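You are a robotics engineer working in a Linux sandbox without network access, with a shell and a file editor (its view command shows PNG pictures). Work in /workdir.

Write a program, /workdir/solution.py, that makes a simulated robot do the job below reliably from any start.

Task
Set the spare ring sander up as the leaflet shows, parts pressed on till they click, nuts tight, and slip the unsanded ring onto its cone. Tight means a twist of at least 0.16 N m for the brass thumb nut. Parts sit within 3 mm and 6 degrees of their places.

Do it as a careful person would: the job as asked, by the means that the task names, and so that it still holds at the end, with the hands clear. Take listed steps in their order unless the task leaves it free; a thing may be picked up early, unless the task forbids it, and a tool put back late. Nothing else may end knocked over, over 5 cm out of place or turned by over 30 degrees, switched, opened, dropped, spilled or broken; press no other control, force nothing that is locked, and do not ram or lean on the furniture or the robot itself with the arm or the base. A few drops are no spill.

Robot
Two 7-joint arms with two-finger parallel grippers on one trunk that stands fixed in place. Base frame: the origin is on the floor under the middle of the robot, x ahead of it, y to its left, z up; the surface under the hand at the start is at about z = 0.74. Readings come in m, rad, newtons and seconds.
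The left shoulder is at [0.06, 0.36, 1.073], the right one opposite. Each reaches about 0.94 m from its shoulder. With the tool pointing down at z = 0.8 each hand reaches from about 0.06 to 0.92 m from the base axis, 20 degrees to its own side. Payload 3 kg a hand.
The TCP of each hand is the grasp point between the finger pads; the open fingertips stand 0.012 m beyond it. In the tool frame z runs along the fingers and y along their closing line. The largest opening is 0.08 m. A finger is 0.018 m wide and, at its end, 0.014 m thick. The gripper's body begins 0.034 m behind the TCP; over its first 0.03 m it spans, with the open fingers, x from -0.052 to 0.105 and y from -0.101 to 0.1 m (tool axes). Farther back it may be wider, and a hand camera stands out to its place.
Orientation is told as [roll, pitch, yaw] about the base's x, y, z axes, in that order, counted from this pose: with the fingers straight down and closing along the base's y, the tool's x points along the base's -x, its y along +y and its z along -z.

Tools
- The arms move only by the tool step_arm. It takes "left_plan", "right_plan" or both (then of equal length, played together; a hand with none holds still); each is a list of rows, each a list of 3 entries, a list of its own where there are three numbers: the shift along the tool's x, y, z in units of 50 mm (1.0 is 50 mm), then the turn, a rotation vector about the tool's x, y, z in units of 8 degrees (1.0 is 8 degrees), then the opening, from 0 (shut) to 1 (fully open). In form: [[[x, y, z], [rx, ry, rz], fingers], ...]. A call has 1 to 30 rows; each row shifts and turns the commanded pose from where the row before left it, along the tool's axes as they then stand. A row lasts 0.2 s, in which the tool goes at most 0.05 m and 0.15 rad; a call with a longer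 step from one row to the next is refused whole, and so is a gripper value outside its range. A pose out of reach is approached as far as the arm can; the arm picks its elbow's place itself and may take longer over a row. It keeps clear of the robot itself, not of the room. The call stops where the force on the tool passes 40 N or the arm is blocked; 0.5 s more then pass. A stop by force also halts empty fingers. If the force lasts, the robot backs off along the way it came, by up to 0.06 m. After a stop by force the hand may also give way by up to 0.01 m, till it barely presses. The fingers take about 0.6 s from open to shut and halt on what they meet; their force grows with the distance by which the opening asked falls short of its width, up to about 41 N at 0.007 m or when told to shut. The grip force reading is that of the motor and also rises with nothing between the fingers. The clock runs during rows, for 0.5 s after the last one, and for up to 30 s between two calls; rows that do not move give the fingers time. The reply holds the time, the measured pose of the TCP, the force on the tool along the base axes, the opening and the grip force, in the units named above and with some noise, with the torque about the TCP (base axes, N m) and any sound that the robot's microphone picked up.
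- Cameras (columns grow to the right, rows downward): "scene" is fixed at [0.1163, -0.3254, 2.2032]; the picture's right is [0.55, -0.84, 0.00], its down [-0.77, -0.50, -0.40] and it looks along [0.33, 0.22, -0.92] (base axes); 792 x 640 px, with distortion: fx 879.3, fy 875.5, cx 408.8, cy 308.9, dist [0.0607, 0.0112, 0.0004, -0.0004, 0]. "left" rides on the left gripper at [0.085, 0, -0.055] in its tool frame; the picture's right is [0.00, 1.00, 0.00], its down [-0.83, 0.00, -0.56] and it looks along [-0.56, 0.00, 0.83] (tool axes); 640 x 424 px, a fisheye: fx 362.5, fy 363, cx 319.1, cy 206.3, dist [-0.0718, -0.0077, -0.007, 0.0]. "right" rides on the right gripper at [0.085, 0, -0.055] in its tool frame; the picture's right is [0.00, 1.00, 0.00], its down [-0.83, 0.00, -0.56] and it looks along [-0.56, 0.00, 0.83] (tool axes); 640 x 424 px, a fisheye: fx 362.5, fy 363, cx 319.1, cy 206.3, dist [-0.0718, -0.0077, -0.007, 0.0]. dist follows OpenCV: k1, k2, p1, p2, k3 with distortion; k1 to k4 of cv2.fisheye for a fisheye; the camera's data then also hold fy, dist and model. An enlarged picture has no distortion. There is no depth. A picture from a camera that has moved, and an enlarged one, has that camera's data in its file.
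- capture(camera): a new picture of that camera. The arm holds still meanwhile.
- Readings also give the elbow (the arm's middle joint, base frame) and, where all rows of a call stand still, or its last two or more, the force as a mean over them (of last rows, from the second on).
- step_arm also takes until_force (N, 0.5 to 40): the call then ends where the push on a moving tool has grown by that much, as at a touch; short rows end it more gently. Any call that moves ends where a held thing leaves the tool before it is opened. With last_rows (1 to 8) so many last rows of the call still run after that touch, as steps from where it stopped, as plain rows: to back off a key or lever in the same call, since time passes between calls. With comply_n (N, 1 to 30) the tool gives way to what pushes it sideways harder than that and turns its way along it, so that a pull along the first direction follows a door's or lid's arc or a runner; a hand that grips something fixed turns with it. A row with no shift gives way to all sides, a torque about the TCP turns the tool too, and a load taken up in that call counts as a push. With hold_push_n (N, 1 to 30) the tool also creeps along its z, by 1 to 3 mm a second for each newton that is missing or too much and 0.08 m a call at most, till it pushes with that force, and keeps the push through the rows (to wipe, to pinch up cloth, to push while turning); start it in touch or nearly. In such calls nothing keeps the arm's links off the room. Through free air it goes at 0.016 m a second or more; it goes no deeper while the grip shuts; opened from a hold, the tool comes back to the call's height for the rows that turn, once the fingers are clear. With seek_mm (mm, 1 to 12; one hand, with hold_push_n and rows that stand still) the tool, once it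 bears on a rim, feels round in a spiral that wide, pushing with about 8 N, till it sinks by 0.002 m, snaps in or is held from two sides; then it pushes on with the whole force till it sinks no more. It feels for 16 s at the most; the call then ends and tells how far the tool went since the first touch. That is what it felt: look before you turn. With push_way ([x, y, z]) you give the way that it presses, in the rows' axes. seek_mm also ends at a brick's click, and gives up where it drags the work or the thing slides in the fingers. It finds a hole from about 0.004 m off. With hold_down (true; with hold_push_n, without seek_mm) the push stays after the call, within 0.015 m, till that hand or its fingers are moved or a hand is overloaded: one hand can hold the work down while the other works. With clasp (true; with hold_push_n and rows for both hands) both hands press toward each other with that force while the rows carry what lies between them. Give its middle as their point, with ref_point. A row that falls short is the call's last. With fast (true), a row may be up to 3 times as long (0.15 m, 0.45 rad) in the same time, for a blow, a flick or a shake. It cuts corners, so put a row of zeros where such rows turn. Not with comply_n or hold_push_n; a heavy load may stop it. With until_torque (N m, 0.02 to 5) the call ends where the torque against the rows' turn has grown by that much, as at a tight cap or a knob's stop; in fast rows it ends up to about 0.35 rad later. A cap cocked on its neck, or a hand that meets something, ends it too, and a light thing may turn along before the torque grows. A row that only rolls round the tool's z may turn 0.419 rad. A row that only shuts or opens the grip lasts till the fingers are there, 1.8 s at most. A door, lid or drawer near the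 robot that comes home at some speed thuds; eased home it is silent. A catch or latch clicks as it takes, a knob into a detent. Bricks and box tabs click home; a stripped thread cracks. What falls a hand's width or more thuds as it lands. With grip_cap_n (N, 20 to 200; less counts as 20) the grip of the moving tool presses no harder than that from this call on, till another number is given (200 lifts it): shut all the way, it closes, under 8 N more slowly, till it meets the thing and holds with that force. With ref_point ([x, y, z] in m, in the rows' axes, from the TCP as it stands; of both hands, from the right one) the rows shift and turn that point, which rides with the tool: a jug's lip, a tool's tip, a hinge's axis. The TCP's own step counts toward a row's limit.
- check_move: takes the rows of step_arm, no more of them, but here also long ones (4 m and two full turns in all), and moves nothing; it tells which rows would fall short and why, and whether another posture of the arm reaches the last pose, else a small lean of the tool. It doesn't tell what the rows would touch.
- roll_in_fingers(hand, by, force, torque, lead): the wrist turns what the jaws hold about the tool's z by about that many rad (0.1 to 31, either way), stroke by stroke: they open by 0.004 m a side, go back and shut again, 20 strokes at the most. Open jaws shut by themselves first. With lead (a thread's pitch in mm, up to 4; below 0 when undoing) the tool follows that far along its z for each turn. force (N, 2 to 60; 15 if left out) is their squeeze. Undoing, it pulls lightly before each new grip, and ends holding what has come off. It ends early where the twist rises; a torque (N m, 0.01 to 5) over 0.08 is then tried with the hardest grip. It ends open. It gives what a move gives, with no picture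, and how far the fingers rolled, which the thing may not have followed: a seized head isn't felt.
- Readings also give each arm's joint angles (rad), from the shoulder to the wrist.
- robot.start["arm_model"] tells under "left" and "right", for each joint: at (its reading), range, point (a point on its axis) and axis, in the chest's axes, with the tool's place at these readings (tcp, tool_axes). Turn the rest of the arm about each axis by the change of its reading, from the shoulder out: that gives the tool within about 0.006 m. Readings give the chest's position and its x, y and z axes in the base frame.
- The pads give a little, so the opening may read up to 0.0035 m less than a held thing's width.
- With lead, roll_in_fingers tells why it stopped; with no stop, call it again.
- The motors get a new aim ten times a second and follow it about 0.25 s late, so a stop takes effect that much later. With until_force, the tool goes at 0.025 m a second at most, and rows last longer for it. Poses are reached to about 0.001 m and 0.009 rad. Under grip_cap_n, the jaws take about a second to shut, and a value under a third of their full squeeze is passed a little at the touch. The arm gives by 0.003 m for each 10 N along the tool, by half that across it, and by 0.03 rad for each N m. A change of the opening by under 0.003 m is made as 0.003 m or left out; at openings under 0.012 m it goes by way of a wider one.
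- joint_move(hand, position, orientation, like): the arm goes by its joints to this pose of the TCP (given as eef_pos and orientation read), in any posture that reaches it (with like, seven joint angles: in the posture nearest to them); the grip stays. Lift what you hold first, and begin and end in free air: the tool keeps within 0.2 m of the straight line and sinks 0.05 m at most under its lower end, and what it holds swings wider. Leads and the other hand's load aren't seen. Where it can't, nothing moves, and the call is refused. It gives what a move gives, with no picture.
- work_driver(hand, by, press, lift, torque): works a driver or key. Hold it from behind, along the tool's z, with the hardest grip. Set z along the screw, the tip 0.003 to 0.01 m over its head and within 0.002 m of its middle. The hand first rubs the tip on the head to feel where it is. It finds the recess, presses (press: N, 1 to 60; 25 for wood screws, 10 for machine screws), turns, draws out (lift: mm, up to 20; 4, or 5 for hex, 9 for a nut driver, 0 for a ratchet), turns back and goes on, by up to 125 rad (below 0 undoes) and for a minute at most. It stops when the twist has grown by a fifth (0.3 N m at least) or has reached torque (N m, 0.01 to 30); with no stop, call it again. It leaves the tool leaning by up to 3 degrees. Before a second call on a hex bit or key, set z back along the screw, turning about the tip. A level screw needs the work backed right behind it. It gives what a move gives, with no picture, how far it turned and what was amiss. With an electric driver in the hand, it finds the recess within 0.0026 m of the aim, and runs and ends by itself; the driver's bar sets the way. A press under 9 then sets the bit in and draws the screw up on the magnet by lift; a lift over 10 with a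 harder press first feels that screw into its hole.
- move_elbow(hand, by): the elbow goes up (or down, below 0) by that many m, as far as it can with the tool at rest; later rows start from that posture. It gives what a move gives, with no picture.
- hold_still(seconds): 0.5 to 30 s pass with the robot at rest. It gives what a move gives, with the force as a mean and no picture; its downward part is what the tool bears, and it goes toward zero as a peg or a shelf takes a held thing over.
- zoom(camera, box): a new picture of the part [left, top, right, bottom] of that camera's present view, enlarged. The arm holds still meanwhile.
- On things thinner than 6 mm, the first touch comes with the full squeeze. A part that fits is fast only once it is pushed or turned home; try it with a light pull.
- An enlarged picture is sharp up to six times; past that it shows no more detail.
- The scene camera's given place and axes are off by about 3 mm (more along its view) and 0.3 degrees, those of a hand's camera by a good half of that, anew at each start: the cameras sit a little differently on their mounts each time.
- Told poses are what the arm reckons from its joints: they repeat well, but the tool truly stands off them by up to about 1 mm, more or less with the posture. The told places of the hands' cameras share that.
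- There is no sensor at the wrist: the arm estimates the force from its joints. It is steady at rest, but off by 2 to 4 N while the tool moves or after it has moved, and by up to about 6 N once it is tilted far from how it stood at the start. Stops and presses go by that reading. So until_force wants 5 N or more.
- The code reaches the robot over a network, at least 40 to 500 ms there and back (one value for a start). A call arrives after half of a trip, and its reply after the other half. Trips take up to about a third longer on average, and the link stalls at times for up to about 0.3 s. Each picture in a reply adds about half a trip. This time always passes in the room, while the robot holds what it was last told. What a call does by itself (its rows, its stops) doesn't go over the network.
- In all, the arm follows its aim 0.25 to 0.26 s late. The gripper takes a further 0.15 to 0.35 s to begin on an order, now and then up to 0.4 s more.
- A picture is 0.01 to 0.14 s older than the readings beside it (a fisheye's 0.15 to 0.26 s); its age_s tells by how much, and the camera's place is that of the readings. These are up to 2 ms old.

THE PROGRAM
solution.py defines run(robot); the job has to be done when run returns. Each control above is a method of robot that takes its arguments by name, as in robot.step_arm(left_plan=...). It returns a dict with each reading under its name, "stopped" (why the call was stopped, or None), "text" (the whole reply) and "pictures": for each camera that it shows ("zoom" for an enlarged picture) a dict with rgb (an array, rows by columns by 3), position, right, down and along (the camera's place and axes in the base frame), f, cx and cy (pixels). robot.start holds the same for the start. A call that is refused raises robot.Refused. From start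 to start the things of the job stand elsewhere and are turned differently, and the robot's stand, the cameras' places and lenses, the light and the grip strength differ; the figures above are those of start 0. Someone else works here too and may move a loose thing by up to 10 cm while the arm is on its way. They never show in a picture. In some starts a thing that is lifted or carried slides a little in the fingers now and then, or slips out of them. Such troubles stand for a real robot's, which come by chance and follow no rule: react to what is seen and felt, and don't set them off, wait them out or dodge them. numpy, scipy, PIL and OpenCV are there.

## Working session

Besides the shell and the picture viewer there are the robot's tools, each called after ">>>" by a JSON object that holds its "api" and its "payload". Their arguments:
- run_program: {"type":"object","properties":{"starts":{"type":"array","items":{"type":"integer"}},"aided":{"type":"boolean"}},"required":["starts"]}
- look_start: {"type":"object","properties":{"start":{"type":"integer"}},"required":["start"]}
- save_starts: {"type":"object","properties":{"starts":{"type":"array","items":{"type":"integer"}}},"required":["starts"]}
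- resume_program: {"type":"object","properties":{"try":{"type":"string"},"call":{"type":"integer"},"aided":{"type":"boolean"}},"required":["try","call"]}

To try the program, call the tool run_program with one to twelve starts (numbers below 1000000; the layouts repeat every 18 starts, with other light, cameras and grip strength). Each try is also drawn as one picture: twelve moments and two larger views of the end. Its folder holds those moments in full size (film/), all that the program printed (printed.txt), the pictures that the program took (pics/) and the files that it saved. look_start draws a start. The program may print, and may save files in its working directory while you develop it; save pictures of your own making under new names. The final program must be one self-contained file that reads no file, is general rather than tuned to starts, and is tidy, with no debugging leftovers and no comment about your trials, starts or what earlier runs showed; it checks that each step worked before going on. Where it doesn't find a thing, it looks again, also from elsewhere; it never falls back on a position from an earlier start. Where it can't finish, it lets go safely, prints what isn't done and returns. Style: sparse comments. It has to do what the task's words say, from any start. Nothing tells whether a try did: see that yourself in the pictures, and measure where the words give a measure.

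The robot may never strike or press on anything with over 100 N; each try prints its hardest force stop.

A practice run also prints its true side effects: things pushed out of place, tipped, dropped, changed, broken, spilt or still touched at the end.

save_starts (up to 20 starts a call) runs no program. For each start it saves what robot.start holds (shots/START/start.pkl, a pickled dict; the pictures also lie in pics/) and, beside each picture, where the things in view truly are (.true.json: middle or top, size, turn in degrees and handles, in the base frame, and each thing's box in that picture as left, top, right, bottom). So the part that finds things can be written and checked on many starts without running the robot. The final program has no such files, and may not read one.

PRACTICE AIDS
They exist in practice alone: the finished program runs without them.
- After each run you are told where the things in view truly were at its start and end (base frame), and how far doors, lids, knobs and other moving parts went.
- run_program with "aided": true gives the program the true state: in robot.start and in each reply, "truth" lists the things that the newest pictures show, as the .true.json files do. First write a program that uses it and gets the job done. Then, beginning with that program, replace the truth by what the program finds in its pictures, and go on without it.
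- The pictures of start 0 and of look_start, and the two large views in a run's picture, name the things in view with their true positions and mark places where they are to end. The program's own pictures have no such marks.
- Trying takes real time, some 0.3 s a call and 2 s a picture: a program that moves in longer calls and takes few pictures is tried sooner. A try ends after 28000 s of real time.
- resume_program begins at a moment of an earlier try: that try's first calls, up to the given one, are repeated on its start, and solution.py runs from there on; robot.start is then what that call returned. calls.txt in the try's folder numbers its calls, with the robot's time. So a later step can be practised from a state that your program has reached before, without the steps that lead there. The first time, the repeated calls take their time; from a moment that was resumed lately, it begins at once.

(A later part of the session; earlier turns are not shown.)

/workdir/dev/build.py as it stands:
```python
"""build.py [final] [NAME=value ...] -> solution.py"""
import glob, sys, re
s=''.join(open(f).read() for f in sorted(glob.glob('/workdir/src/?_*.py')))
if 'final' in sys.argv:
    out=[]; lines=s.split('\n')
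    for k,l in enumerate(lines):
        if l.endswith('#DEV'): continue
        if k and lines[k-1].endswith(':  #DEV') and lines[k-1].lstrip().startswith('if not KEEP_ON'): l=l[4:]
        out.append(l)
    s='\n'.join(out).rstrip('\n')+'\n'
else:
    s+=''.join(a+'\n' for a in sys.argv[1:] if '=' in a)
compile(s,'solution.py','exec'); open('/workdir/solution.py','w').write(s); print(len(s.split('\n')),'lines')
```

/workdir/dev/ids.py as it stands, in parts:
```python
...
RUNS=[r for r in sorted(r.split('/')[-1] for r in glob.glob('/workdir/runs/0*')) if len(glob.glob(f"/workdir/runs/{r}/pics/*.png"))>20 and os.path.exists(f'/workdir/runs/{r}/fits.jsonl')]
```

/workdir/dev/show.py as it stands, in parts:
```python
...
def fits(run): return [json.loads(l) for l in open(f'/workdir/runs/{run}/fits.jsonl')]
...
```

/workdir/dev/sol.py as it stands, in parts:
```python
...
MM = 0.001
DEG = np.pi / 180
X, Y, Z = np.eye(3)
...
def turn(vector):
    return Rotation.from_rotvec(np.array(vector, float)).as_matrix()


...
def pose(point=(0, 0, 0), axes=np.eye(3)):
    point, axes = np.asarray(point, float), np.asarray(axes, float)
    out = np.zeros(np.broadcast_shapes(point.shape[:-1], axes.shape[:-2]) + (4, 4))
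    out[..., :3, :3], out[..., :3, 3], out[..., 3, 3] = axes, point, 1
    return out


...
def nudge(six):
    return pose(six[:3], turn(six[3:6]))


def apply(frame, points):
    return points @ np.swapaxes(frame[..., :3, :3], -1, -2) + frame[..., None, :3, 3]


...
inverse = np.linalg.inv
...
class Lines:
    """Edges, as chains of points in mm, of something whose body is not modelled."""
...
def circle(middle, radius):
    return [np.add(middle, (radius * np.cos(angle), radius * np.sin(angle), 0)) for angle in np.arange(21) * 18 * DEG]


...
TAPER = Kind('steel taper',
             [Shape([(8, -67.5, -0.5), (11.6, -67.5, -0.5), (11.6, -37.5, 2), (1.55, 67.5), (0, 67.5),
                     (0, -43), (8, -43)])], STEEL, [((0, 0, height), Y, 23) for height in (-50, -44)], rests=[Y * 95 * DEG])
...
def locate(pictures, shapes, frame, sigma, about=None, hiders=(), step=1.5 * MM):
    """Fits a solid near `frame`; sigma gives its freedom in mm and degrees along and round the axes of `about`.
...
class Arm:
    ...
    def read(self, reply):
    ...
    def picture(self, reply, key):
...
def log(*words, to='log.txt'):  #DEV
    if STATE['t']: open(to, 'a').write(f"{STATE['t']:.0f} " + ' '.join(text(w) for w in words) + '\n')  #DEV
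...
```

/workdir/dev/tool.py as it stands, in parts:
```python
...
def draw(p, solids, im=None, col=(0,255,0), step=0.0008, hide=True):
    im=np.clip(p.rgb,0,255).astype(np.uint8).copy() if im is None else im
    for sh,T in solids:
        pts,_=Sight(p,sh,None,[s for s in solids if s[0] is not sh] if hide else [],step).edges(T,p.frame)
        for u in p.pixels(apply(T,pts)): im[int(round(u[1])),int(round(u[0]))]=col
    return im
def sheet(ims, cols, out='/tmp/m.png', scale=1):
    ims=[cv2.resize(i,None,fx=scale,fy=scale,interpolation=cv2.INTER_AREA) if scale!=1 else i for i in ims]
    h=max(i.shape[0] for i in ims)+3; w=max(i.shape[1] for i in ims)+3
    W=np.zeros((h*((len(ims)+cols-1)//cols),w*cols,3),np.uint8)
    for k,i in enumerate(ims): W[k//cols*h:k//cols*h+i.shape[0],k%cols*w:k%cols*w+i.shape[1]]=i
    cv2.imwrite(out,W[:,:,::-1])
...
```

View /tmp/m.png

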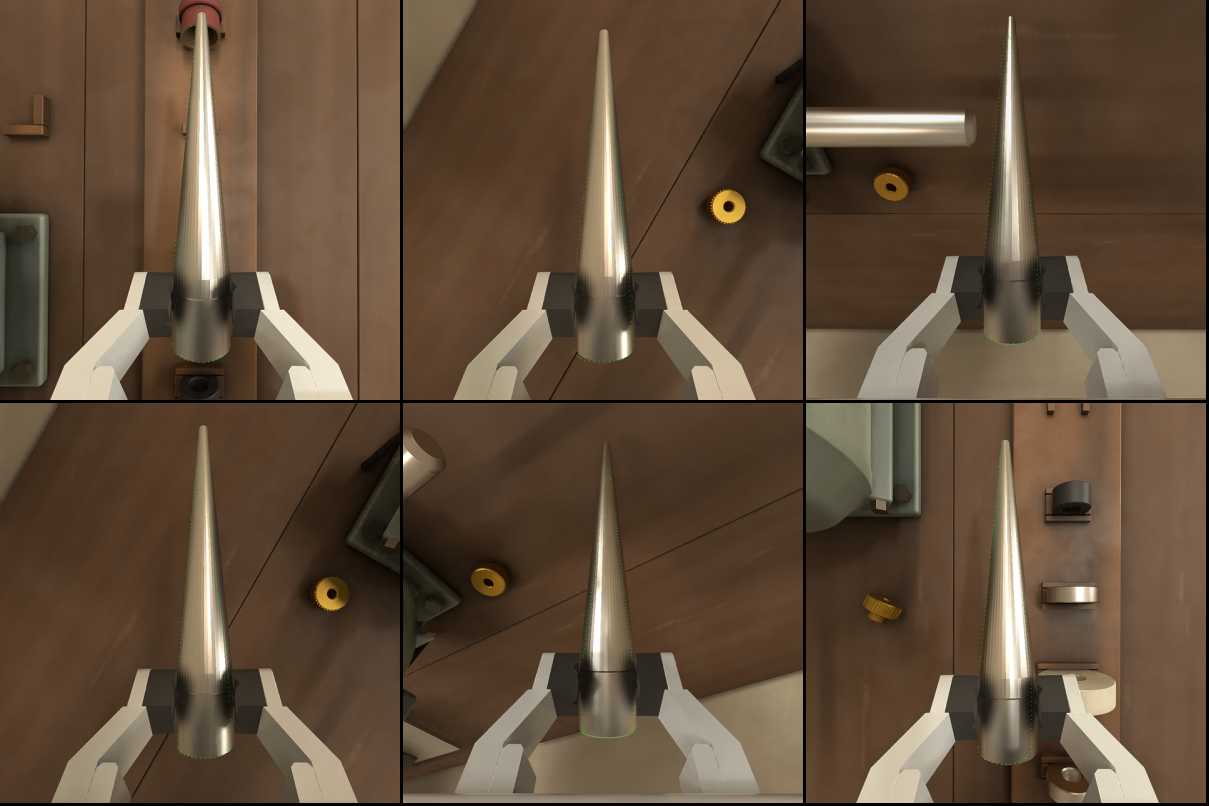

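```bash
cd /workdir/dev; export OMP_NUM_THREADS=1 OPENBLAS_NUM_THREADS=1; cat > t75.py <<'E'
from ids import *
TIPPED=[*TAPER.shapes, Lines(*[circle((0,0,67.5),1.5)]*6)]
for run in RUNS:
    if '== rake' not in open(f'/workdir/runs/{run}/log.txt').read() or run[:3]<'029': continue
    F=[f for f in fits(run) if f['name']=='steel taper']
    grip=None; seen=set(); rows=[]
    for f in F:
        if f['sigma'][:2]==[3,3]:
            if rows: print(run); [print('  ',r) for r in rows]
            rows=[]; grip=None; continue
        if f['sigma'][1]!=.3 or f['pics'][0] in seen: continue
        seen.add(f['pics'][0]); p=picture(run,f,0); p.hiders=p.hiders[:3]; old=inverse(p.hand)@np.array(f['frame'])
        if abs(old[2,2])<.3: continue
        pitch=lambda g:np.degrees(np.arctan2(g[0,2],g[2,2]))
        if grip is None: grip=pose(Z*.006)@nudge(np.r_[0,0,0,0,0,0.])@pose(-Z*.006)@old; first=grip
        s=f"{f['pics'][0]} old {pitch(old):.1f} {f['share']:.2f}"
        for shapes,g in ((TAPER.shapes,first),(TIPPED,first),(TIPPED,grip)):
            fr,sh=locate([p],shapes,p.hand@g,(1.5,.3,1.5,1,3,1),p.hand@pose(Z*.006),[],MM); g=inverse(p.hand)@fr
            s+=f" | {pitch(g):.1f} {sh:.2f} tip {np.round(apply(g,Z[None]*.0675)[0]*1000)}"
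        grip=g; rows.append(s)
E
timeout 550 python t75.py | cut -c1-190
```

```text
029_start68
   126 old 54.2 0.66 | 54.1 0.67 tip [88. -2. 78.] | 55.4 0.68 tip [89. -2. 76.] | 55.4 0.68 tip [89. -2. 76.]
   138 old 55.0 0.77 | 54.7 0.81 tip [89. -1. 77.] | 54.7 0.84 tip [89. -1. 77.] | 54.9 0.84 tip [89. -1. 77.]
   149 old 52.4 0.54 | 50.6 0.64 tip [83.  0. 84.] | 49.5 0.70 tip [81.  0. 86.] | 49.8 0.70 tip [81.  0. 85.]
   160 old 55.6 0.40 | 48.9 0.53 tip [80.  1. 87.] | 53.0 0.32 tip [87. -2. 80.] | 47.3 0.46 tip [78.  1. 90.]
   176 old 44.8 0.42 | 55.8 0.30 tip [91. -4. 76.] | 52.2 0.33 tip [86. -4. 82.] | 46.6 0.31 tip [77.  2. 92.]
   178 old 37.0 0.63 | 54.6 0.34 tip [89. -4. 79.] | 54.6 0.34 tip [89. -4. 79.] | 39.9 0.49 tip [ 66.  -0. 101.]
029_start69
   157 old 55.3 0.77 | 55.7 0.77 tip [89. -2. 75.] | 55.7 0.76 tip [89. -1. 75.] | 55.7 0.75 tip [89. -1. 75.]
   168 old 54.8 0.76 | 54.7 0.76 tip [88. -1. 77.] | 53.7 0.82 tip [86. -1. 79.] | 54.0 0.82 tip [86. -1. 79.]
   170 old 54.1 0.71 | 53.8 0.71 tip [86. -1. 79.] | 53.8 0.75 tip [86. -1. 79.] | 54.1 0.75 tip [86. -1. 78.]
029_start69
   269 old 55.4 0.75 | 55.8 0.75 tip [89. -1. 75.] | 55.9 0.75 tip [89. -1. 75.] | 55.9 0.75 tip [89. -1. 75.]
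   281 old 53.9 0.73 | 53.9 0.74 tip [87.  0. 78.] | 53.9 0.77 tip [87.  0. 78.] | 54.2 0.77 tip [87.  0. 78.]
   284 old 48.5 0.70 | 49.2 0.66 tip [80.  1. 87.] | 55.9 0.55 tip [89.  2. 75.] | 48.4 0.72 tip [78.  1. 88.]
029_start74
   134 old 54.7 0.58 | 55.3 0.71 tip [88.  1. 76.] | 55.3 0.71 tip [89.  1. 76.] | 55.3 0.71 tip [89.  1. 76.]
   146 old 55.6 0.59 | 54.6 0.55 tip [88.  2. 77.] | 54.7 0.62 tip [88.  2. 77.] | 55.1 0.64 tip [88.  2. 76.]
   157 old 51.3 0.60 | 53.1 0.55 tip [85.  0. 80.] | 54.3 0.62 tip [87.  1. 78.] | 54.7 0.64 tip [87.  1. 77.]
   169 old 52.0 0.60 | 54.0 0.72 tip [87.  1. 78.] | 53.7 0.77 tip [87.  1. 78.] | 54.2 0.76 tip [87.  1. 78.]
   181 old 55.2 0.63 | 53.7 0.65 tip [87.  1. 78.] | 53.7 0.70 tip [87.  1. 78.] | 53.9 0.70 tip [87.  1. 78.]
   192 old 54.0 0.65 | 53.6 0.66 tip [87.  1. 79.] | 53.7 0.72 tip [87.  1. 78.] | 53.8 0.72 tip [87.  1. 78.]
   195 old 54.3 0.69 | 53.9 0.68 tip [87.  0. 78.] | 53.8 0.74 tip [87.  1. 78.] | 54.1 0.76 tip [87.  1. 78.]
029_start74
   319 old 55.5 0.69 | 55.8 0.68 tip [89.  1. 75.] | 55.8 0.75 tip [89.  1. 75.] | 55.8 0.75 tip [89.  1. 75.]
   331 old 55.4 0.80 | 55.3 0.81 tip [88.  1. 76.] | 55.3 0.84 tip [88.  1. 76.] | 55.5 0.83 tip [88.  1. 76.]
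   334 old 55.7 0.69 | 55.5 0.70 tip [88.  1. 76.] | 55.5 0.73 tip [88.  1. 76.] | 55.7 0.75 tip [88.  1. 75.]
029_start77
   164 old 54.3 0.66 | 54.5 0.68 tip [87. -2. 78.] | 55.8 0.70 tip [89. -2. 75.] | 55.8 0.69 tip [89. -2. 75.]
   178 old 54.0 0.71 | 53.8 0.69 tip [87. -2. 79.] | 55.2 0.72 tip [89. -2. 76.] | 55.4 0.71 tip [89. -2. 76.]
   181 old 55.2 0.71 | 55.4 0.71 tip [89. -1. 76.] | 55.4 0.70 tip [89. -1. 76.] | 55.4 0.70 tip [89. -1. 76.]
032_start80
   65 old 54.6 0.66 | 54.8 0.66 tip [88. -2. 77.] | 55.0 0.71 tip [89. -2. 76.] | 55.0 0.71 tip [89. -2. 76.]
   77 old 54.4 0.75 | 54.1 0.76 tip [88. -2. 77.] | 54.2 0.81 tip [88. -2. 77.] | 54.3 0.81 tip [88. -2. 77.]
   89 old 53.1 0.63 | 53.0 0.64 tip [86. -2. 80.] | 54.1 0.72 tip [88. -2. 78.] | 54.1 0.72 tip [88. -2. 78.]
   92 old 54.4 0.78 | 54.2 0.78 tip [88. -2. 78.] | 54.2 0.81 tip [88. -2. 78.] | 54.1 0.81 tip [88. -2. 78.]
032_start80
   123 old 49.8 0.72 | 49.9 0.73 tip [89.  0. 84.] | 49.9 0.77 tip [89.  1. 84.] | 49.9 0.77 tip [89.  1. 84.]
   134 old 46.7 0.59 | 46.0 0.59 tip [83.  1. 91.] | 45.8 0.68 tip [83.  0. 91.] | 45.9 0.69 tip [83.  0. 91.]
   137 old 49.1 0.71 | 48.5 0.71 tip [87.  0. 87.] | 48.4 0.57 tip [87.  0. 87.] | 46.1 0.65 tip [84. -0. 90.]
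032_start80
   406 old 72.5 0.77 | 71.0 0.81 tip [113.  -2.  47.] | 71.0 0.81 tip [113.  -2.  47.] | 70.8 0.82 tip [113.  -2.  47.]
032_start81
   166 old 53.8 0.61 | 54.3 0.71 tip [87. -0. 77.] | 55.3 0.71 tip [89.  0. 75.] | 55.3 0.71 tip [89.  0. 75.]
   178 old 55.3 0.48 | 49.2 0.49 tip [80. -1. 85.] | 55.0 0.63 tip [88.  0. 76.] | 55.3 0.62 tip [88.  0. 75.]
   196 old 49.8 0.64 | 56.1 0.73 tip [90. -1. 73.] | 56.1 0.69 tip [90. -1. 73.] | 56.8 0.71 tip [90. -1. 73.]
   213 old 51.6 0.56 | 56.2 0.67 tip [90. -0. 74.] | 56.2 0.72 tip [90. -0. 74.] | 56.9 0.72 tip [90. -0. 73.]
   224 old 53.7 0.71 | 51.5 0.45 tip [83. -1. 82.] | 56.7 0.60 tip [90.  0. 73.] | 57.5 0.62 tip [90.  0. 72.]
   235 old 54.8 0.70 | 50.8 0.45 tip [82. -1. 83.] | 56.5 0.63 tip [90.  0. 73.] | 57.5 0.64 tip [90.  0. 72.]
   246 old 54.4 0.72 | 48.0 0.57 tip [78. -2. 88.] | 55.1 0.59 tip [89. -0. 76.] | 56.3 0.60 tip [89. -0. 74.]
   248 old 54.9 0.54 | 55.3 0.77 tip [89. -0. 75.] | 55.3 0.82 tip [89. -0. 75.] | 56.4 0.82 tip [89. -0. 74.]
032_start81
   260 old 55.2 0.53 | 54.9 0.55 tip [90. -0. 72.] | 55.1 0.54 tip [90. -0. 72.] | 55.1 0.55 tip [90. -0. 72.]
   271 old 56.3 0.58 | 52.5 0.38 tip [86.  0. 77.] | 50.4 0.48 tip [84.  0. 80.] | 52.1 0.32 tip [86.  0. 77.]
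   283 old 56.3 0.67 | 52.9 0.54 tip [87.  0. 78.] | 53.0 0.42 tip [87.  0. 77.] | 49.8 0.57 tip [83.  1. 79.]
   286 old 55.3 0.56 | 50.6 0.48 tip [84. -0. 81.] | 54.5 0.47 tip [89.  1. 75.] | 49.5 0.58 tip [83.  0. 82.]
032_start82
   69 old 54.9 0.65 | 55.2 0.67 tip [88. -3. 75.] | 55.2 0.71 tip [88. -3. 75.] | 55.2 0.70 tip [88. -3. 75.]
   81 old 53.8 0.66 | 53.8 0.65 tip [86. -3. 77.] | 53.6 0.70 tip [86. -3. 78.] | 53.8 0.71 tip [86. -3. 77.]
   92 old 50.7 0.64 | 50.5 0.65 tip [82. -2. 82.] | 50.7 0.52 tip [82. -2. 82.] | 50.8 0.54 tip [82. -2. 82.]
   95 old 48.6 0.70 | 50.5 0.69 tip [81. -2. 83.] | 50.7 0.56 tip [82. -2. 82.] | 50.1 0.56 tip [81. -2. 83.]
032_start82
   199 old 38.2 0.55 | 38.0 0.61 tip [ 70.   2. 105.] | 38.8 0.60 tip [ 72.   1. 103.] | 38.8 0.60 tip [ 72.   1. 103.]
   211 old 42.4 0.61 | 38.3 0.53 tip [ 71.   1. 104.] | 39.6 0.62 tip [ 73.   1. 102.] | 39.9 0.63 tip [ 74.   1. 102.]
   214 old 42.7 0.73 | 38.3 0.61 tip [ 71.   1. 104.] | 39.6 0.65 tip [ 73.   0. 103.] | 40.1 0.70 tip [ 73.   0. 103.]
032_start83
   62 old 54.8 0.67 | 54.6 0.68 tip [88. -2. 77.] | 55.8 0.69 tip [90. -2. 75.] | 55.8 0.71 tip [90. -2. 75.]
   73 old 55.0 0.61 | 55.4 0.60 tip [90. -1. 75.] | 55.4 0.68 tip [90. -1. 75.] | 55.5 0.68 tip [90. -1. 75.]
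   84 old 55.9 0.72 | 55.6 0.70 tip [90. -2. 75.] | 55.4 0.77 tip [90. -1. 75.] | 55.3 0.76 tip [90. -1. 76.]
   87 old 54.2 0.66 | 53.7 0.67 tip [87. -2. 79.] | 55.7 0.67 tip [90. -1. 75.] | 55.6 0.69 tip [90. -1. 75.]
032_start86
   124 old 56.4 0.64 | 57.4 0.64 tip [90. -1. 74.] | 57.4 0.69 tip [90. -1. 74.] | 57.4 0.69 tip [90. -1. 74.]
   136 old 53.5 0.59 | 53.4 0.59 tip [85. -2. 81.] | 53.4 0.53 tip [85. -2. 81.] | 55.0 0.52 tip [86. -2. 78.]
   147 old 56.8 0.61 | 57.6 0.67 tip [91.  2. 73.] | 57.7 0.71 tip [91.  2. 73.] | 57.1 0.48 tip [89.  2. 74.]
   158 old 51.6 0.51 | 51.1 0.55 tip [82.  1. 84.] | 51.1 0.62 tip [82.  1. 84.] | 55.9 0.48 tip [88.  0. 77.]
   169 old 53.1 0.58 | 53.4 0.65 tip [86. -0. 81.] | 53.7 0.52 tip [86.  0. 80.] | 54.2 0.52 tip [86. -0. 80.]
   171 old 51.9 0.64 | 51.2 0.63 tip [81. -0. 85.] | 55.8 0.49 tip [88.  1. 77.] | 50.9 0.63 tip [81. -0. 85.]
032_start87
   181 old 57.0 0.87 | 57.1 0.86 tip [91.  1. 72.] | 57.3 0.84 tip [91.  1. 72.] | 57.3 0.84 tip [91.  1. 72.]
   193 old 54.8 0.73 | 56.7 0.66 tip [91.  1. 73.] | 54.6 0.79 tip [88.  1. 77.] | 54.7 0.79 tip [88.  1. 77.]
   196 old 56.7 0.86 | 56.9 0.85 tip [91.  1. 73.] | 58.2 0.78 tip [92.  1. 71.] | 54.8 0.93 tip [88.  1. 76.]
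032_start88
   160 old 55.5 0.73 | 55.1 0.74 tip [89.  0. 76.] | 55.8 0.75 tip [90.  0. 75.] | 55.8 0.75 tip [90.  0. 75.]
   171 old 52.6 0.69 | 52.9 0.69 tip [86.  0. 80.] | 52.9 0.71 tip [86.  0. 80.] | 53.0 0.70 tip [86.  0. 80.]
   173 old 47.9 0.67 | 48.7 0.67 tip [80.  0. 87.] | 55.0 0.54 tip [89.  2. 76.] | 50.6 0.64 tip [83.  1. 84.]
037_start100
   83 old 54.8 0.68 | 55.2 0.70 tip [89.  0. 77.] | 55.3 0.72 tip [89.  1. 76.] | 55.3 0.72 tip [89.  1. 76.]
   95 old 55.1 0.71 | 54.8 0.72 tip [88. -1. 77.] | 53.3 0.76 tip [86. -1. 80.] | 53.6 0.76 tip [86. -1. 79.]
   106 old 54.9 0.63 | 54.1 0.63 tip [87. -1. 78.] | 51.8 0.76 tip [85. -1. 82.] | 52.3 0.76 tip [85. -1. 82.]
   109 old 55.0 0.76 | 54.7 0.76 tip [88. -1. 77.] | 54.7 0.63 tip [88. -1. 77.] | 52.3 0.70 tip [85. -1. 81.]
037_start100
   196 old 39.8 0.67 | 41.4 0.69 tip [78.  1. 99.] | 39.9 0.68 tip [ 76.   1. 101.] | 39.9 0.68 tip [ 76.   1. 101.]
   207 old 40.2 0.56 | 39.8 0.55 tip [ 76.   0. 101.] | 39.9 0.64 tip [ 76.   0. 101.] | 39.9 0.64 tip [ 76.   0. 101.]
   210 old 41.5 0.74 | 41.4 0.72 tip [78.  0. 99.] | 39.7 0.75 tip [ 76.   0. 101.] | 40.0 0.75 tip [ 76.   0. 101.]
037_start101
   62 old 55.1 0.72 | 55.4 0.76 tip [89.  1. 76.] | 55.4 0.78 tip [89.  1. 76.] | 55.4 0.79 tip [89.  1. 76.]
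   73 old 54.7 0.67 | 55.0 0.66 tip [89.  2. 77.] | 54.9 0.73 tip [89.  2. 77.] | 55.1 0.72 tip [89.  2. 76.]
   84 old 55.4 0.65 | 55.0 0.65 tip [89.  1. 77.] | 54.8 0.74 tip [89.  1. 77.] | 55.0 0.74 tip [89.  1. 77.]
   87 old 55.3 0.64 | 54.9 0.64 tip [89.  2. 77.] | 54.9 0.70 tip [89.  2. 77.] | 55.0 0.68 tip [89.  2. 77.]
037_start92
   77 old 55.2 0.68 | 55.5 0.67 tip [88. -2. 76.] | 55.5 0.71 tip [88. -2. 76.] | 55.5 0.71 tip [88. -2. 76.]
   78 old 55.4 0.67 | 55.5 0.67 tip [88. -2. 76.] | 55.5 0.69 tip [88. -2. 76.] | 55.7 0.69 tip [88. -2. 76.]
   80 old 55.7 0.71 | 54.9 0.68 tip [87. -2. 77.] | 55.6 0.71 tip [88. -2. 76.] | 55.8 0.72 tip [88. -2. 75.]
037_start92
   92 old 55.0 0.71 | 55.4 0.70 tip [88. -0. 76.] | 55.4 0.71 tip [88. -0. 76.] | 55.4 0.70 tip [88. -0. 76.]
   104 old 54.6 0.63 | 54.7 0.61 tip [87. -1. 77.] | 54.6 0.69 tip [87. -0. 77.] | 54.8 0.70 tip [87. -0. 77.]
   115 old 53.9 0.71 | 54.1 0.71 tip [86. -1. 78.] | 53.9 0.80 tip [86. -0. 78.] | 54.3 0.80 tip [86. -0. 78.]
   126 old 54.3 0.61 | 54.1 0.61 tip [86. -1. 78.] | 53.9 0.67 tip [86. -1. 78.] | 54.2 0.68 tip [86. -1. 78.]
   128 old 53.7 0.71 | 54.0 0.70 tip [86. -1. 78.] | 54.0 0.71 tip [86. -1. 78.] | 54.3 0.72 tip [86. -1. 78.]
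037_start92
   245 old 55.3 0.68 | 55.6 0.66 tip [88. -2. 75.] | 55.7 0.71 tip [88. -1. 75.] | 55.7 0.71 tip [88. -1. 75.]
   257 old 54.8 0.64 | 54.8 0.64 tip [87. -1. 76.] | 54.7 0.68 tip [87. -1. 77.] | 54.9 0.68 tip [87. -1. 76.]
   260 old 55.6 0.67 | 55.1 0.68 tip [87. -2. 76.] | 55.1 0.72 tip [87. -1. 76.] | 55.2 0.71 tip [87. -1. 76.]
037_start98
   65 old 55.8 0.76 | 56.0 0.76 tip [90.  0. 75.] | 56.0 0.79 tip [90.  1. 75.] | 56.0 0.79 tip [90.  1. 75.]
   77 old 52.7 0.78 | 53.0 0.78 tip [86.  0. 80.] | 51.2 0.75 tip [83.  0. 83.] | 51.4 0.76 tip [83.  0. 83.]
   88 old 49.3 0.52 | 52.6 0.51 tip [85.  2. 81.] | 53.3 0.39 tip [86.  2. 80.] | 46.6 0.53 tip [77.  0. 91.]
   99 old 44.3 0.66 | 53.8 0.43 tip [87.  2. 79.] | 52.5 0.38 tip [86.  2. 82.] | 43.1 0.74 tip [72.  0. 96.]
   102 old 40.4 0.59 | 55.0 0.45 tip [89. -4. 78.] | 53.1 0.53 tip [86. -3. 81.] | 43.1 0.58 tip [72.  1. 96.]
037_start99
   156 old 57.0 0.75 | 57.4 0.78 tip [92.  0. 72.] | 55.8 0.83 tip [89. -0. 75.] | 55.8 0.83 tip [89. -0. 75.]
   168 old 54.7 0.42 | 51.7 0.70 tip [84. -0. 82.] | 51.7 0.75 tip [84. -0. 82.] | 51.9 0.76 tip [84. -0. 82.]
   187 old 43.9 0.55 | 53.8 0.67 tip [87. -0. 78.] | 53.9 0.54 tip [87. -0. 78.] | 52.0 0.67 tip [84. -0. 81.]
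   199 old 45.7 0.53 | 52.1 0.71 tip [84. -0. 81.] | 52.0 0.76 tip [84. -1. 81.] | 52.0 0.76 tip [84. -1. 81.]
   218 old 43.1 0.57 | 54.4 0.38 tip [88. -2. 78.] | 52.5 0.34 tip [85. -2. 81.] | 48.0 0.49 tip [78. -1. 88.]
   254 old 42.5 0.70 | 55.0 0.39 tip [89.  3. 78.] | 55.1 0.38 tip [89.  3. 78.] | 43.3 0.55 tip [71. -2. 96.]
   257 old 38.4 0.70 | 55.1 0.42 tip [89.  4. 79.] | 55.0 0.43 tip [89.  4. 79.] | 38.2 0.61 tip [ 63.  -1. 104.]
037_start99
   277 old 56.7 0.75 | 57.0 0.79 tip [91.  1. 73.] | 57.1 0.78 tip [91.  1. 73.] | 57.1 0.78 tip [91.  1. 73.]
   288 old 53.3 0.75 | 52.9 0.76 tip [85. -1. 80.] | 52.8 0.67 tip [85. -1. 80.] | 53.0 0.67 tip [85. -1. 80.]
   299 old 53.3 0.67 | 52.7 0.67 tip [85. -1. 80.] | 52.8 0.54 tip [85. -1. 80.] | 52.5 0.54 tip [84. -1. 81.]
   310 old 51.4 0.63 | 51.2 0.75 tip [83. -1. 83.] | 51.7 0.65 tip [84. -1. 82.] | 49.9 0.86 tip [81. -1. 85.]
   322 old 56.5 0.66 | 51.0 0.82 tip [83. -1. 84.] | 51.1 0.66 tip [83. -1. 84.] | 48.1 0.73 tip [79. -1. 89.]
   334 old 55.2 0.75 | 50.9 0.81 tip [83. -1. 84.] | 50.9 0.65 tip [83. -1. 84.] | 47.8 0.76 tip [79. -1. 89.]
   345 old 54.1 0.79 | 50.8 0.80 tip [83. -1. 84.] | 51.1 0.64 tip [83. -1. 84.] | 47.5 0.75 tip [79. -0. 90.]
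   348 old 51.0 0.66 | 48.0 0.77 tip [79. -1. 89.] | 53.9 0.51 tip [87.  1. 79.] | 45.1 0.90 tip [75. -1. 93.]
037_start99
   362 old 56.8 0.84 | 57.5 0.82 tip [92. -0. 72.] | 55.9 0.88 tip [90.  0. 75.] | 55.9 0.88 tip [90.  0. 75.]
   374 old 55.3 0.68 | 55.3 0.69 tip [89.  0. 76.] | 55.4 0.75 tip [89.  0. 75.] | 55.5 0.75 tip [89.  0. 75.]
   377 old 57.2 0.77 | 57.2 0.77 tip [91.  0. 72.] | 55.6 0.86 tip [89.  0. 75.] | 55.6 0.86 tip [89.  0. 75.]
```

```bash
cd /workdir/dev; export OMP_NUM_THREADS=1 OPENBLAS_NUM_THREADS=1; cat > t76.py <<'E'
from ids import *
from multiprocessing import Pool
TIPPED=[*TAPER.shapes, Lines(*[circle((0,0,67.5),1.5)]*6)]
def one(run):
    F=[f for f in fits(run) if f['name']=='steel taper']
    grip=None; seen=set(); rows=[]; out=[]; last=None
    for f in F+[dict(sigma=[3,3])]:
        if f['sigma'][:2]==[3,3]:
            if rows: out.append(run[1:3]+'/'+run[9:]+' '+' '.join(rows))
            rows=[]; grip=None; continue
        if f['sigma'][1]!=.3 or f['pics'][0] in seen: continue
        seen.add(f['pics'][0]); p=picture(run,f,0); p.hiders=p.hiders[:3]; old=inverse(p.hand)@np.array(f['frame'])
        if abs(old[2,2])<.5: continue
        pitch=lambda g:np.degrees(np.arctan2(g[0,2],g[2,2]))
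        if grip is None: grip=old
        pivot=p.hand@pose(Z*.006); res=[]
        for tilt in (0,-3,3,-6,6,-9,9,-13):
            fr,sh=locate([p],TIPPED,pivot@pose(axes=turn(Y*tilt*DEG))@inverse(pivot)@p.hand@grip,(1,.3,1,1,1.5,1),pivot,[],MM)
            res.append((sh-.004*abs(tilt),sh,inverse(p.hand)@fr))
        _,sh,grip=max(res,key=lambda r:r[0]); rows.append(f'{pitch(grip):.1f}({sh*100:.0f})')
        if run=='037_start99' and f['pics'][0] in (168,218,254,257,322,348): cv2.imwrite(f"/tmp/tip{f['pics'][0]}.png",draw(p,[(TAPER.shapes,p.hand@grip)],step=.001)[:,:,::-1])
    return out
if __name__=='__main__':
    R=[r for r in RUNS if '== rake' in open(f'/workdir/runs/{r}/log.txt').read() and r[:3] in ('029','032','037')]
    with Pool(2) as p: [print(l) for o in p.map(one,R,1) for l in o]
    sheet([cv2.imread(f)[:,160:480,::-1] for f in sorted(glob.glob('/tmp/tip*.png'))],6,scale=.7)
E
timeout 570 python t76.py | cut -c1-190
```

```text
29/68 55.8(68) 55.2(85) 49.9(70) 42.1(66) 35.6(67) 35.5(68)
29/68 -126.5(78) -132.5(76)
29/69 55.6(75) 54.0(81) 54.0(75)
29/69 55.6(76) 54.2(77) 47.3(73)
29/74 55.1(71) 54.9(64) 54.4(63) 54.1(77) 53.9(70) 53.9(72) 53.9(76)
29/74 55.7(75) 55.4(84) 55.5(73)
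29/77 55.5(70) 55.3(71) 55.3(70)
32/80 54.8(70) 54.4(81) 54.2(72) 54.2(81)
32/80 49.8(77) 45.8(68) 45.9(65)
32/81 55.6(73) 55.4(63) 56.7(71) 56.7(72) 57.2(62) 57.8(65) 56.7(60) 56.6(82)
32/81 57.7(60) 50.2(49) 50.0(57) 49.9(57)
32/82 55.1(70) 53.7(71) 46.7(77) 46.7(68)
32/82 40.7(62) 39.7(62) 39.7(68)
32/83 55.7(69) 55.5(68) 55.4(77) 55.5(69)
32/86 56.8(68) 53.2(56) 58.0(72) 50.8(66) 50.0(66) 49.9(63)
32/87 55.0(93) 54.5(79) 54.5(93)
32/88 55.7(75) 53.2(70) 46.2(77)
32/88 55.1(73) 50.1(76) 43.7(74) 36.0(72) 35.8(68)
37/100 55.1(72) 53.5(75) 52.4(76) 52.4(70)
37/100 39.9(68) 39.9(63) 39.9(74)
37/101 55.3(79) 55.1(73) 54.9(74) 54.9(69)
37/101 -125.2(80) -128.9(73)
37/92 55.4(70) 55.5(69) 55.6(71)
37/92 55.2(70) 54.6(70) 54.2(80) 54.2(67) 54.2(71)
37/92 55.6(71) 54.9(68) 55.0(72)
37/98 55.9(79) 50.6(72) 42.3(74) 42.0(74) 46.8(59)
37/99 55.8(83) 51.6(75) 51.9(68) 51.9(76) 44.3(69) 35.2(82) 32.3(80)
37/99 54.8(85) 51.1(73) 48.9(71) 48.9(83) 47.5(74) 47.4(76) 47.2(75) 45.1(90)
37/99 55.9(89) 55.6(75) 55.6(86)
```

View /tmp/m.png

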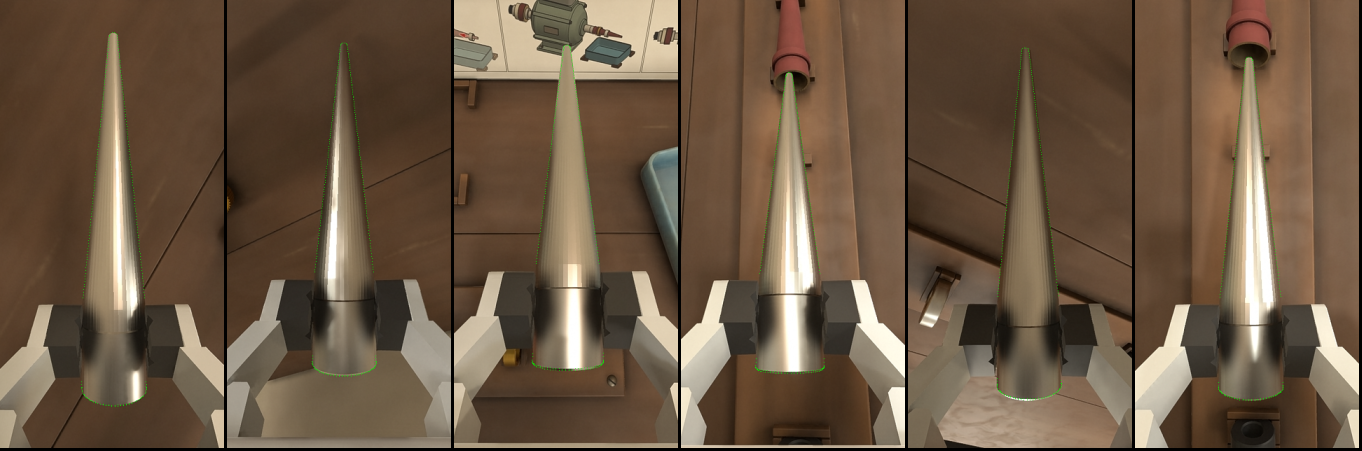

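```bash
cd /workdir/dev; export OMP_NUM_THREADS=1 OPENBLAS_NUM_THREADS=1; cat > t77.py <<'E'
from t76 import *
def one(run):
    F=[f for f in fits(run) if f['name']=='steel taper']
    k=max(i for i,f in enumerate(F) if f['sigma'][:2]==[3,3]); rows=[]; seen=set(); grip=None
    G=[f for f in F[k+1:] if f['sigma'][1]==.3]
    for f in G:
        if f['pics'][0] in seen: continue
        seen.add(f['pics'][0]); f=max([g for g in G if g['pics']==f['pics']],key=lambda g:g['share']-.06*(g['sigma'][0]>2))
        p=picture(run,f,0); p.hiders=p.hiders[:3]; old=inverse(p.hand)@np.array(f['frame'])
        if grip is None: grip=old
        pitch=lambda g:np.degrees(np.arctan2(g[0,2],g[2,2]))
        pivot=p.hand@pose(Z*.006); res=[]
        for tilt in (0,-3,3,-6,6,-9,9):
            fr,sh=locate([p],TIPPED,pivot@pose(axes=turn(Y*tilt*DEG))@inverse(pivot)@p.hand@grip,(1,.3,1,1,1.5,1),pivot,[],MM)
            res.append((sh-.004*abs(tilt),sh,inverse(p.hand)@fr))
        _,sh,grip=max(res,key=lambda r:r[0])
        mouth=lambda g:apply(p.hand@g,-Z[None]*.0675)[0]
        rows.append(f"{pitch(old):.1f}({f['share']*100:.0f})>{pitch(grip):.1f}({sh*100:.0f}) dz {(mouth(old)[2]-.828)*1000:.1f}>{(mouth(grip)[2]-.828)*1000:.1f}")
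    return run[1:3]+'/'+run[9:]+' '+' | '.join(rows[:3])
if __name__=='__main__':
    with Pool(2) as p: [print(l) for l in p.map(one,[r for r in RUNS if r[:3] in ('032','037') and r!='032_start88'],1)]
E
timeout 570 python t77.py | cut -c1-190
```

```text
32/78 101.7(86)>101.9(88) dz -1.7>-1.8 | 101.3(86)>101.4(86) dz -0.8>-0.8 | 101.5(87)>101.3(86) dz -0.5>-0.4
32/79 102.5(89)>102.8(88) dz -0.7>-0.6 | 101.8(90)>102.0(90) dz -0.9>-1.0 | 104.0(90)>103.6(90) dz -1.1>-1.0
32/80 103.5(77)>102.6(78) dz -3.3>-3.3 | 101.2(81)>100.9(81) dz -1.4>-1.4 | 104.2(83)>103.3(82) dz -1.4>-1.2
32/81 102.3(88)>101.3(89) dz -2.4>-2.2 | 102.4(86)>101.4(85) dz -1.1>-0.8 | 103.6(87)>100.9(89) dz -1.9>-1.2
32/82 101.1(88)>101.3(88) dz -3.2>-3.3 | 100.9(89)>100.9(88) dz -1.0>-1.0
32/83 102.1(91)>102.3(91) dz -3.3>-3.4 | 102.7(87)>102.5(87) dz -1.3>-1.2
32/84 101.2(86)>100.1(88) dz -2.4>-2.4 | 101.2(90)>100.5(90) dz -1.1>-0.9
32/85 96.8(92)>97.1(92) dz -1.8>-1.9 | 96.9(91)>97.0(91) dz -0.7>-0.8
32/86 96.8(90)>97.0(90) dz -3.9>-4.0 | 96.7(90)>96.8(91) dz -1.0>-1.0
32/87 97.3(90)>97.5(89) dz -1.6>-1.7 | 98.1(89)>98.0(89) dz -0.7>-0.6
32/89 94.0(90)>94.2(90) dz 0.7>0.6 | 93.5(89)>93.6(89) dz -0.7>-0.7 | 95.2(90)>94.8(90) dz -1.0>-0.9
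37/100 101.1(83)>100.0(86) dz -0.9>-0.8 | 100.7(83)>99.0(86) dz 0.6>1.1
37/101 -125.2(79)>-125.2(80) dz -1.1>-1.2 | -125.1(81)>-128.9(73) dz -0.4>-2.7
37/90 101.6(87)>101.8(87) dz -1.7>-1.8 | 102.4(87)>102.1(87) dz -1.5>-1.4
37/91 106.8(82)>107.0(82) dz -0.7>-0.7 | 107.4(84)>107.1(83) dz -0.8>-0.8
37/92 101.4(88)>101.5(87) dz -3.2>-3.3 | 101.3(85)>101.2(84) dz -0.5>-0.4
37/93 102.8(87)>102.0(88) dz -2.8>-2.6 | 102.2(89)>101.5(90) dz -1.0>-0.8 | 104.4(89)>103.2(90) dz -1.3>-1.0
37/94 101.8(88)>102.0(88) dz -1.9>-2.0 | 102.2(90)>102.2(90) dz -0.5>-0.5
37/95 96.9(92)>97.1(92) dz -1.8>-1.9 | 97.3(92)>97.2(91) dz -0.8>-0.7
37/96 101.4(85)>101.7(86) dz -1.2>-1.3 | 101.6(87)>101.6(87) dz -0.7>-0.7
37/97 102.2(88)>102.5(88) dz -1.0>-1.1 | 102.7(90)>102.6(91) dz -0.7>-0.7
37/98 102.0(87)>102.3(87) dz -0.9>-1.0 | 102.9(90)>102.7(91) dz -0.9>-0.9
37/99 101.3(88)>100.5(90) dz -1.6>-1.4 | 101.1(85)>100.5(85) dz -0.5>-0.3
```

```bash
cd /workdir/dev; export OMP_NUM_THREADS=1 OPENBLAS_NUM_THREADS=1; python build.py "KEEP_ON=False" >/dev/null; (timeout 570 python t59.py $(seq 0 69) > /dev/null 2>&1; cp /tmp/t59.txt /tmp/t59_before.txt; wc -l /tmp/t59.txt; grep -c "^1" /tmp/t59.txt; grep -c rake /tmp/t59.txt); grep -n "locate" mock.py | cut -c1-200; head -8 tool.py | cut -c1-200
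```

```text
66 /tmp/t59.txt
62
34
37:    sol.locate=loc; Arm.calibrate=lambda s:None
import sys, json, glob, os, time, pickle
import numpy as np, cv2
np.set_printoptions(precision=2, suppress=True, linewidth=170)
def build(parts='abcdefghz'):
    return ''.join(open(f).read() for f in sorted(glob.glob('/workdir/src/?_*.py')) if os.path.basename(f)[0] in parts)
open('/workdir/dev/sol.py','w').write(build())
sys.path.insert(0,'/workdir/dev')
from sol import *
```

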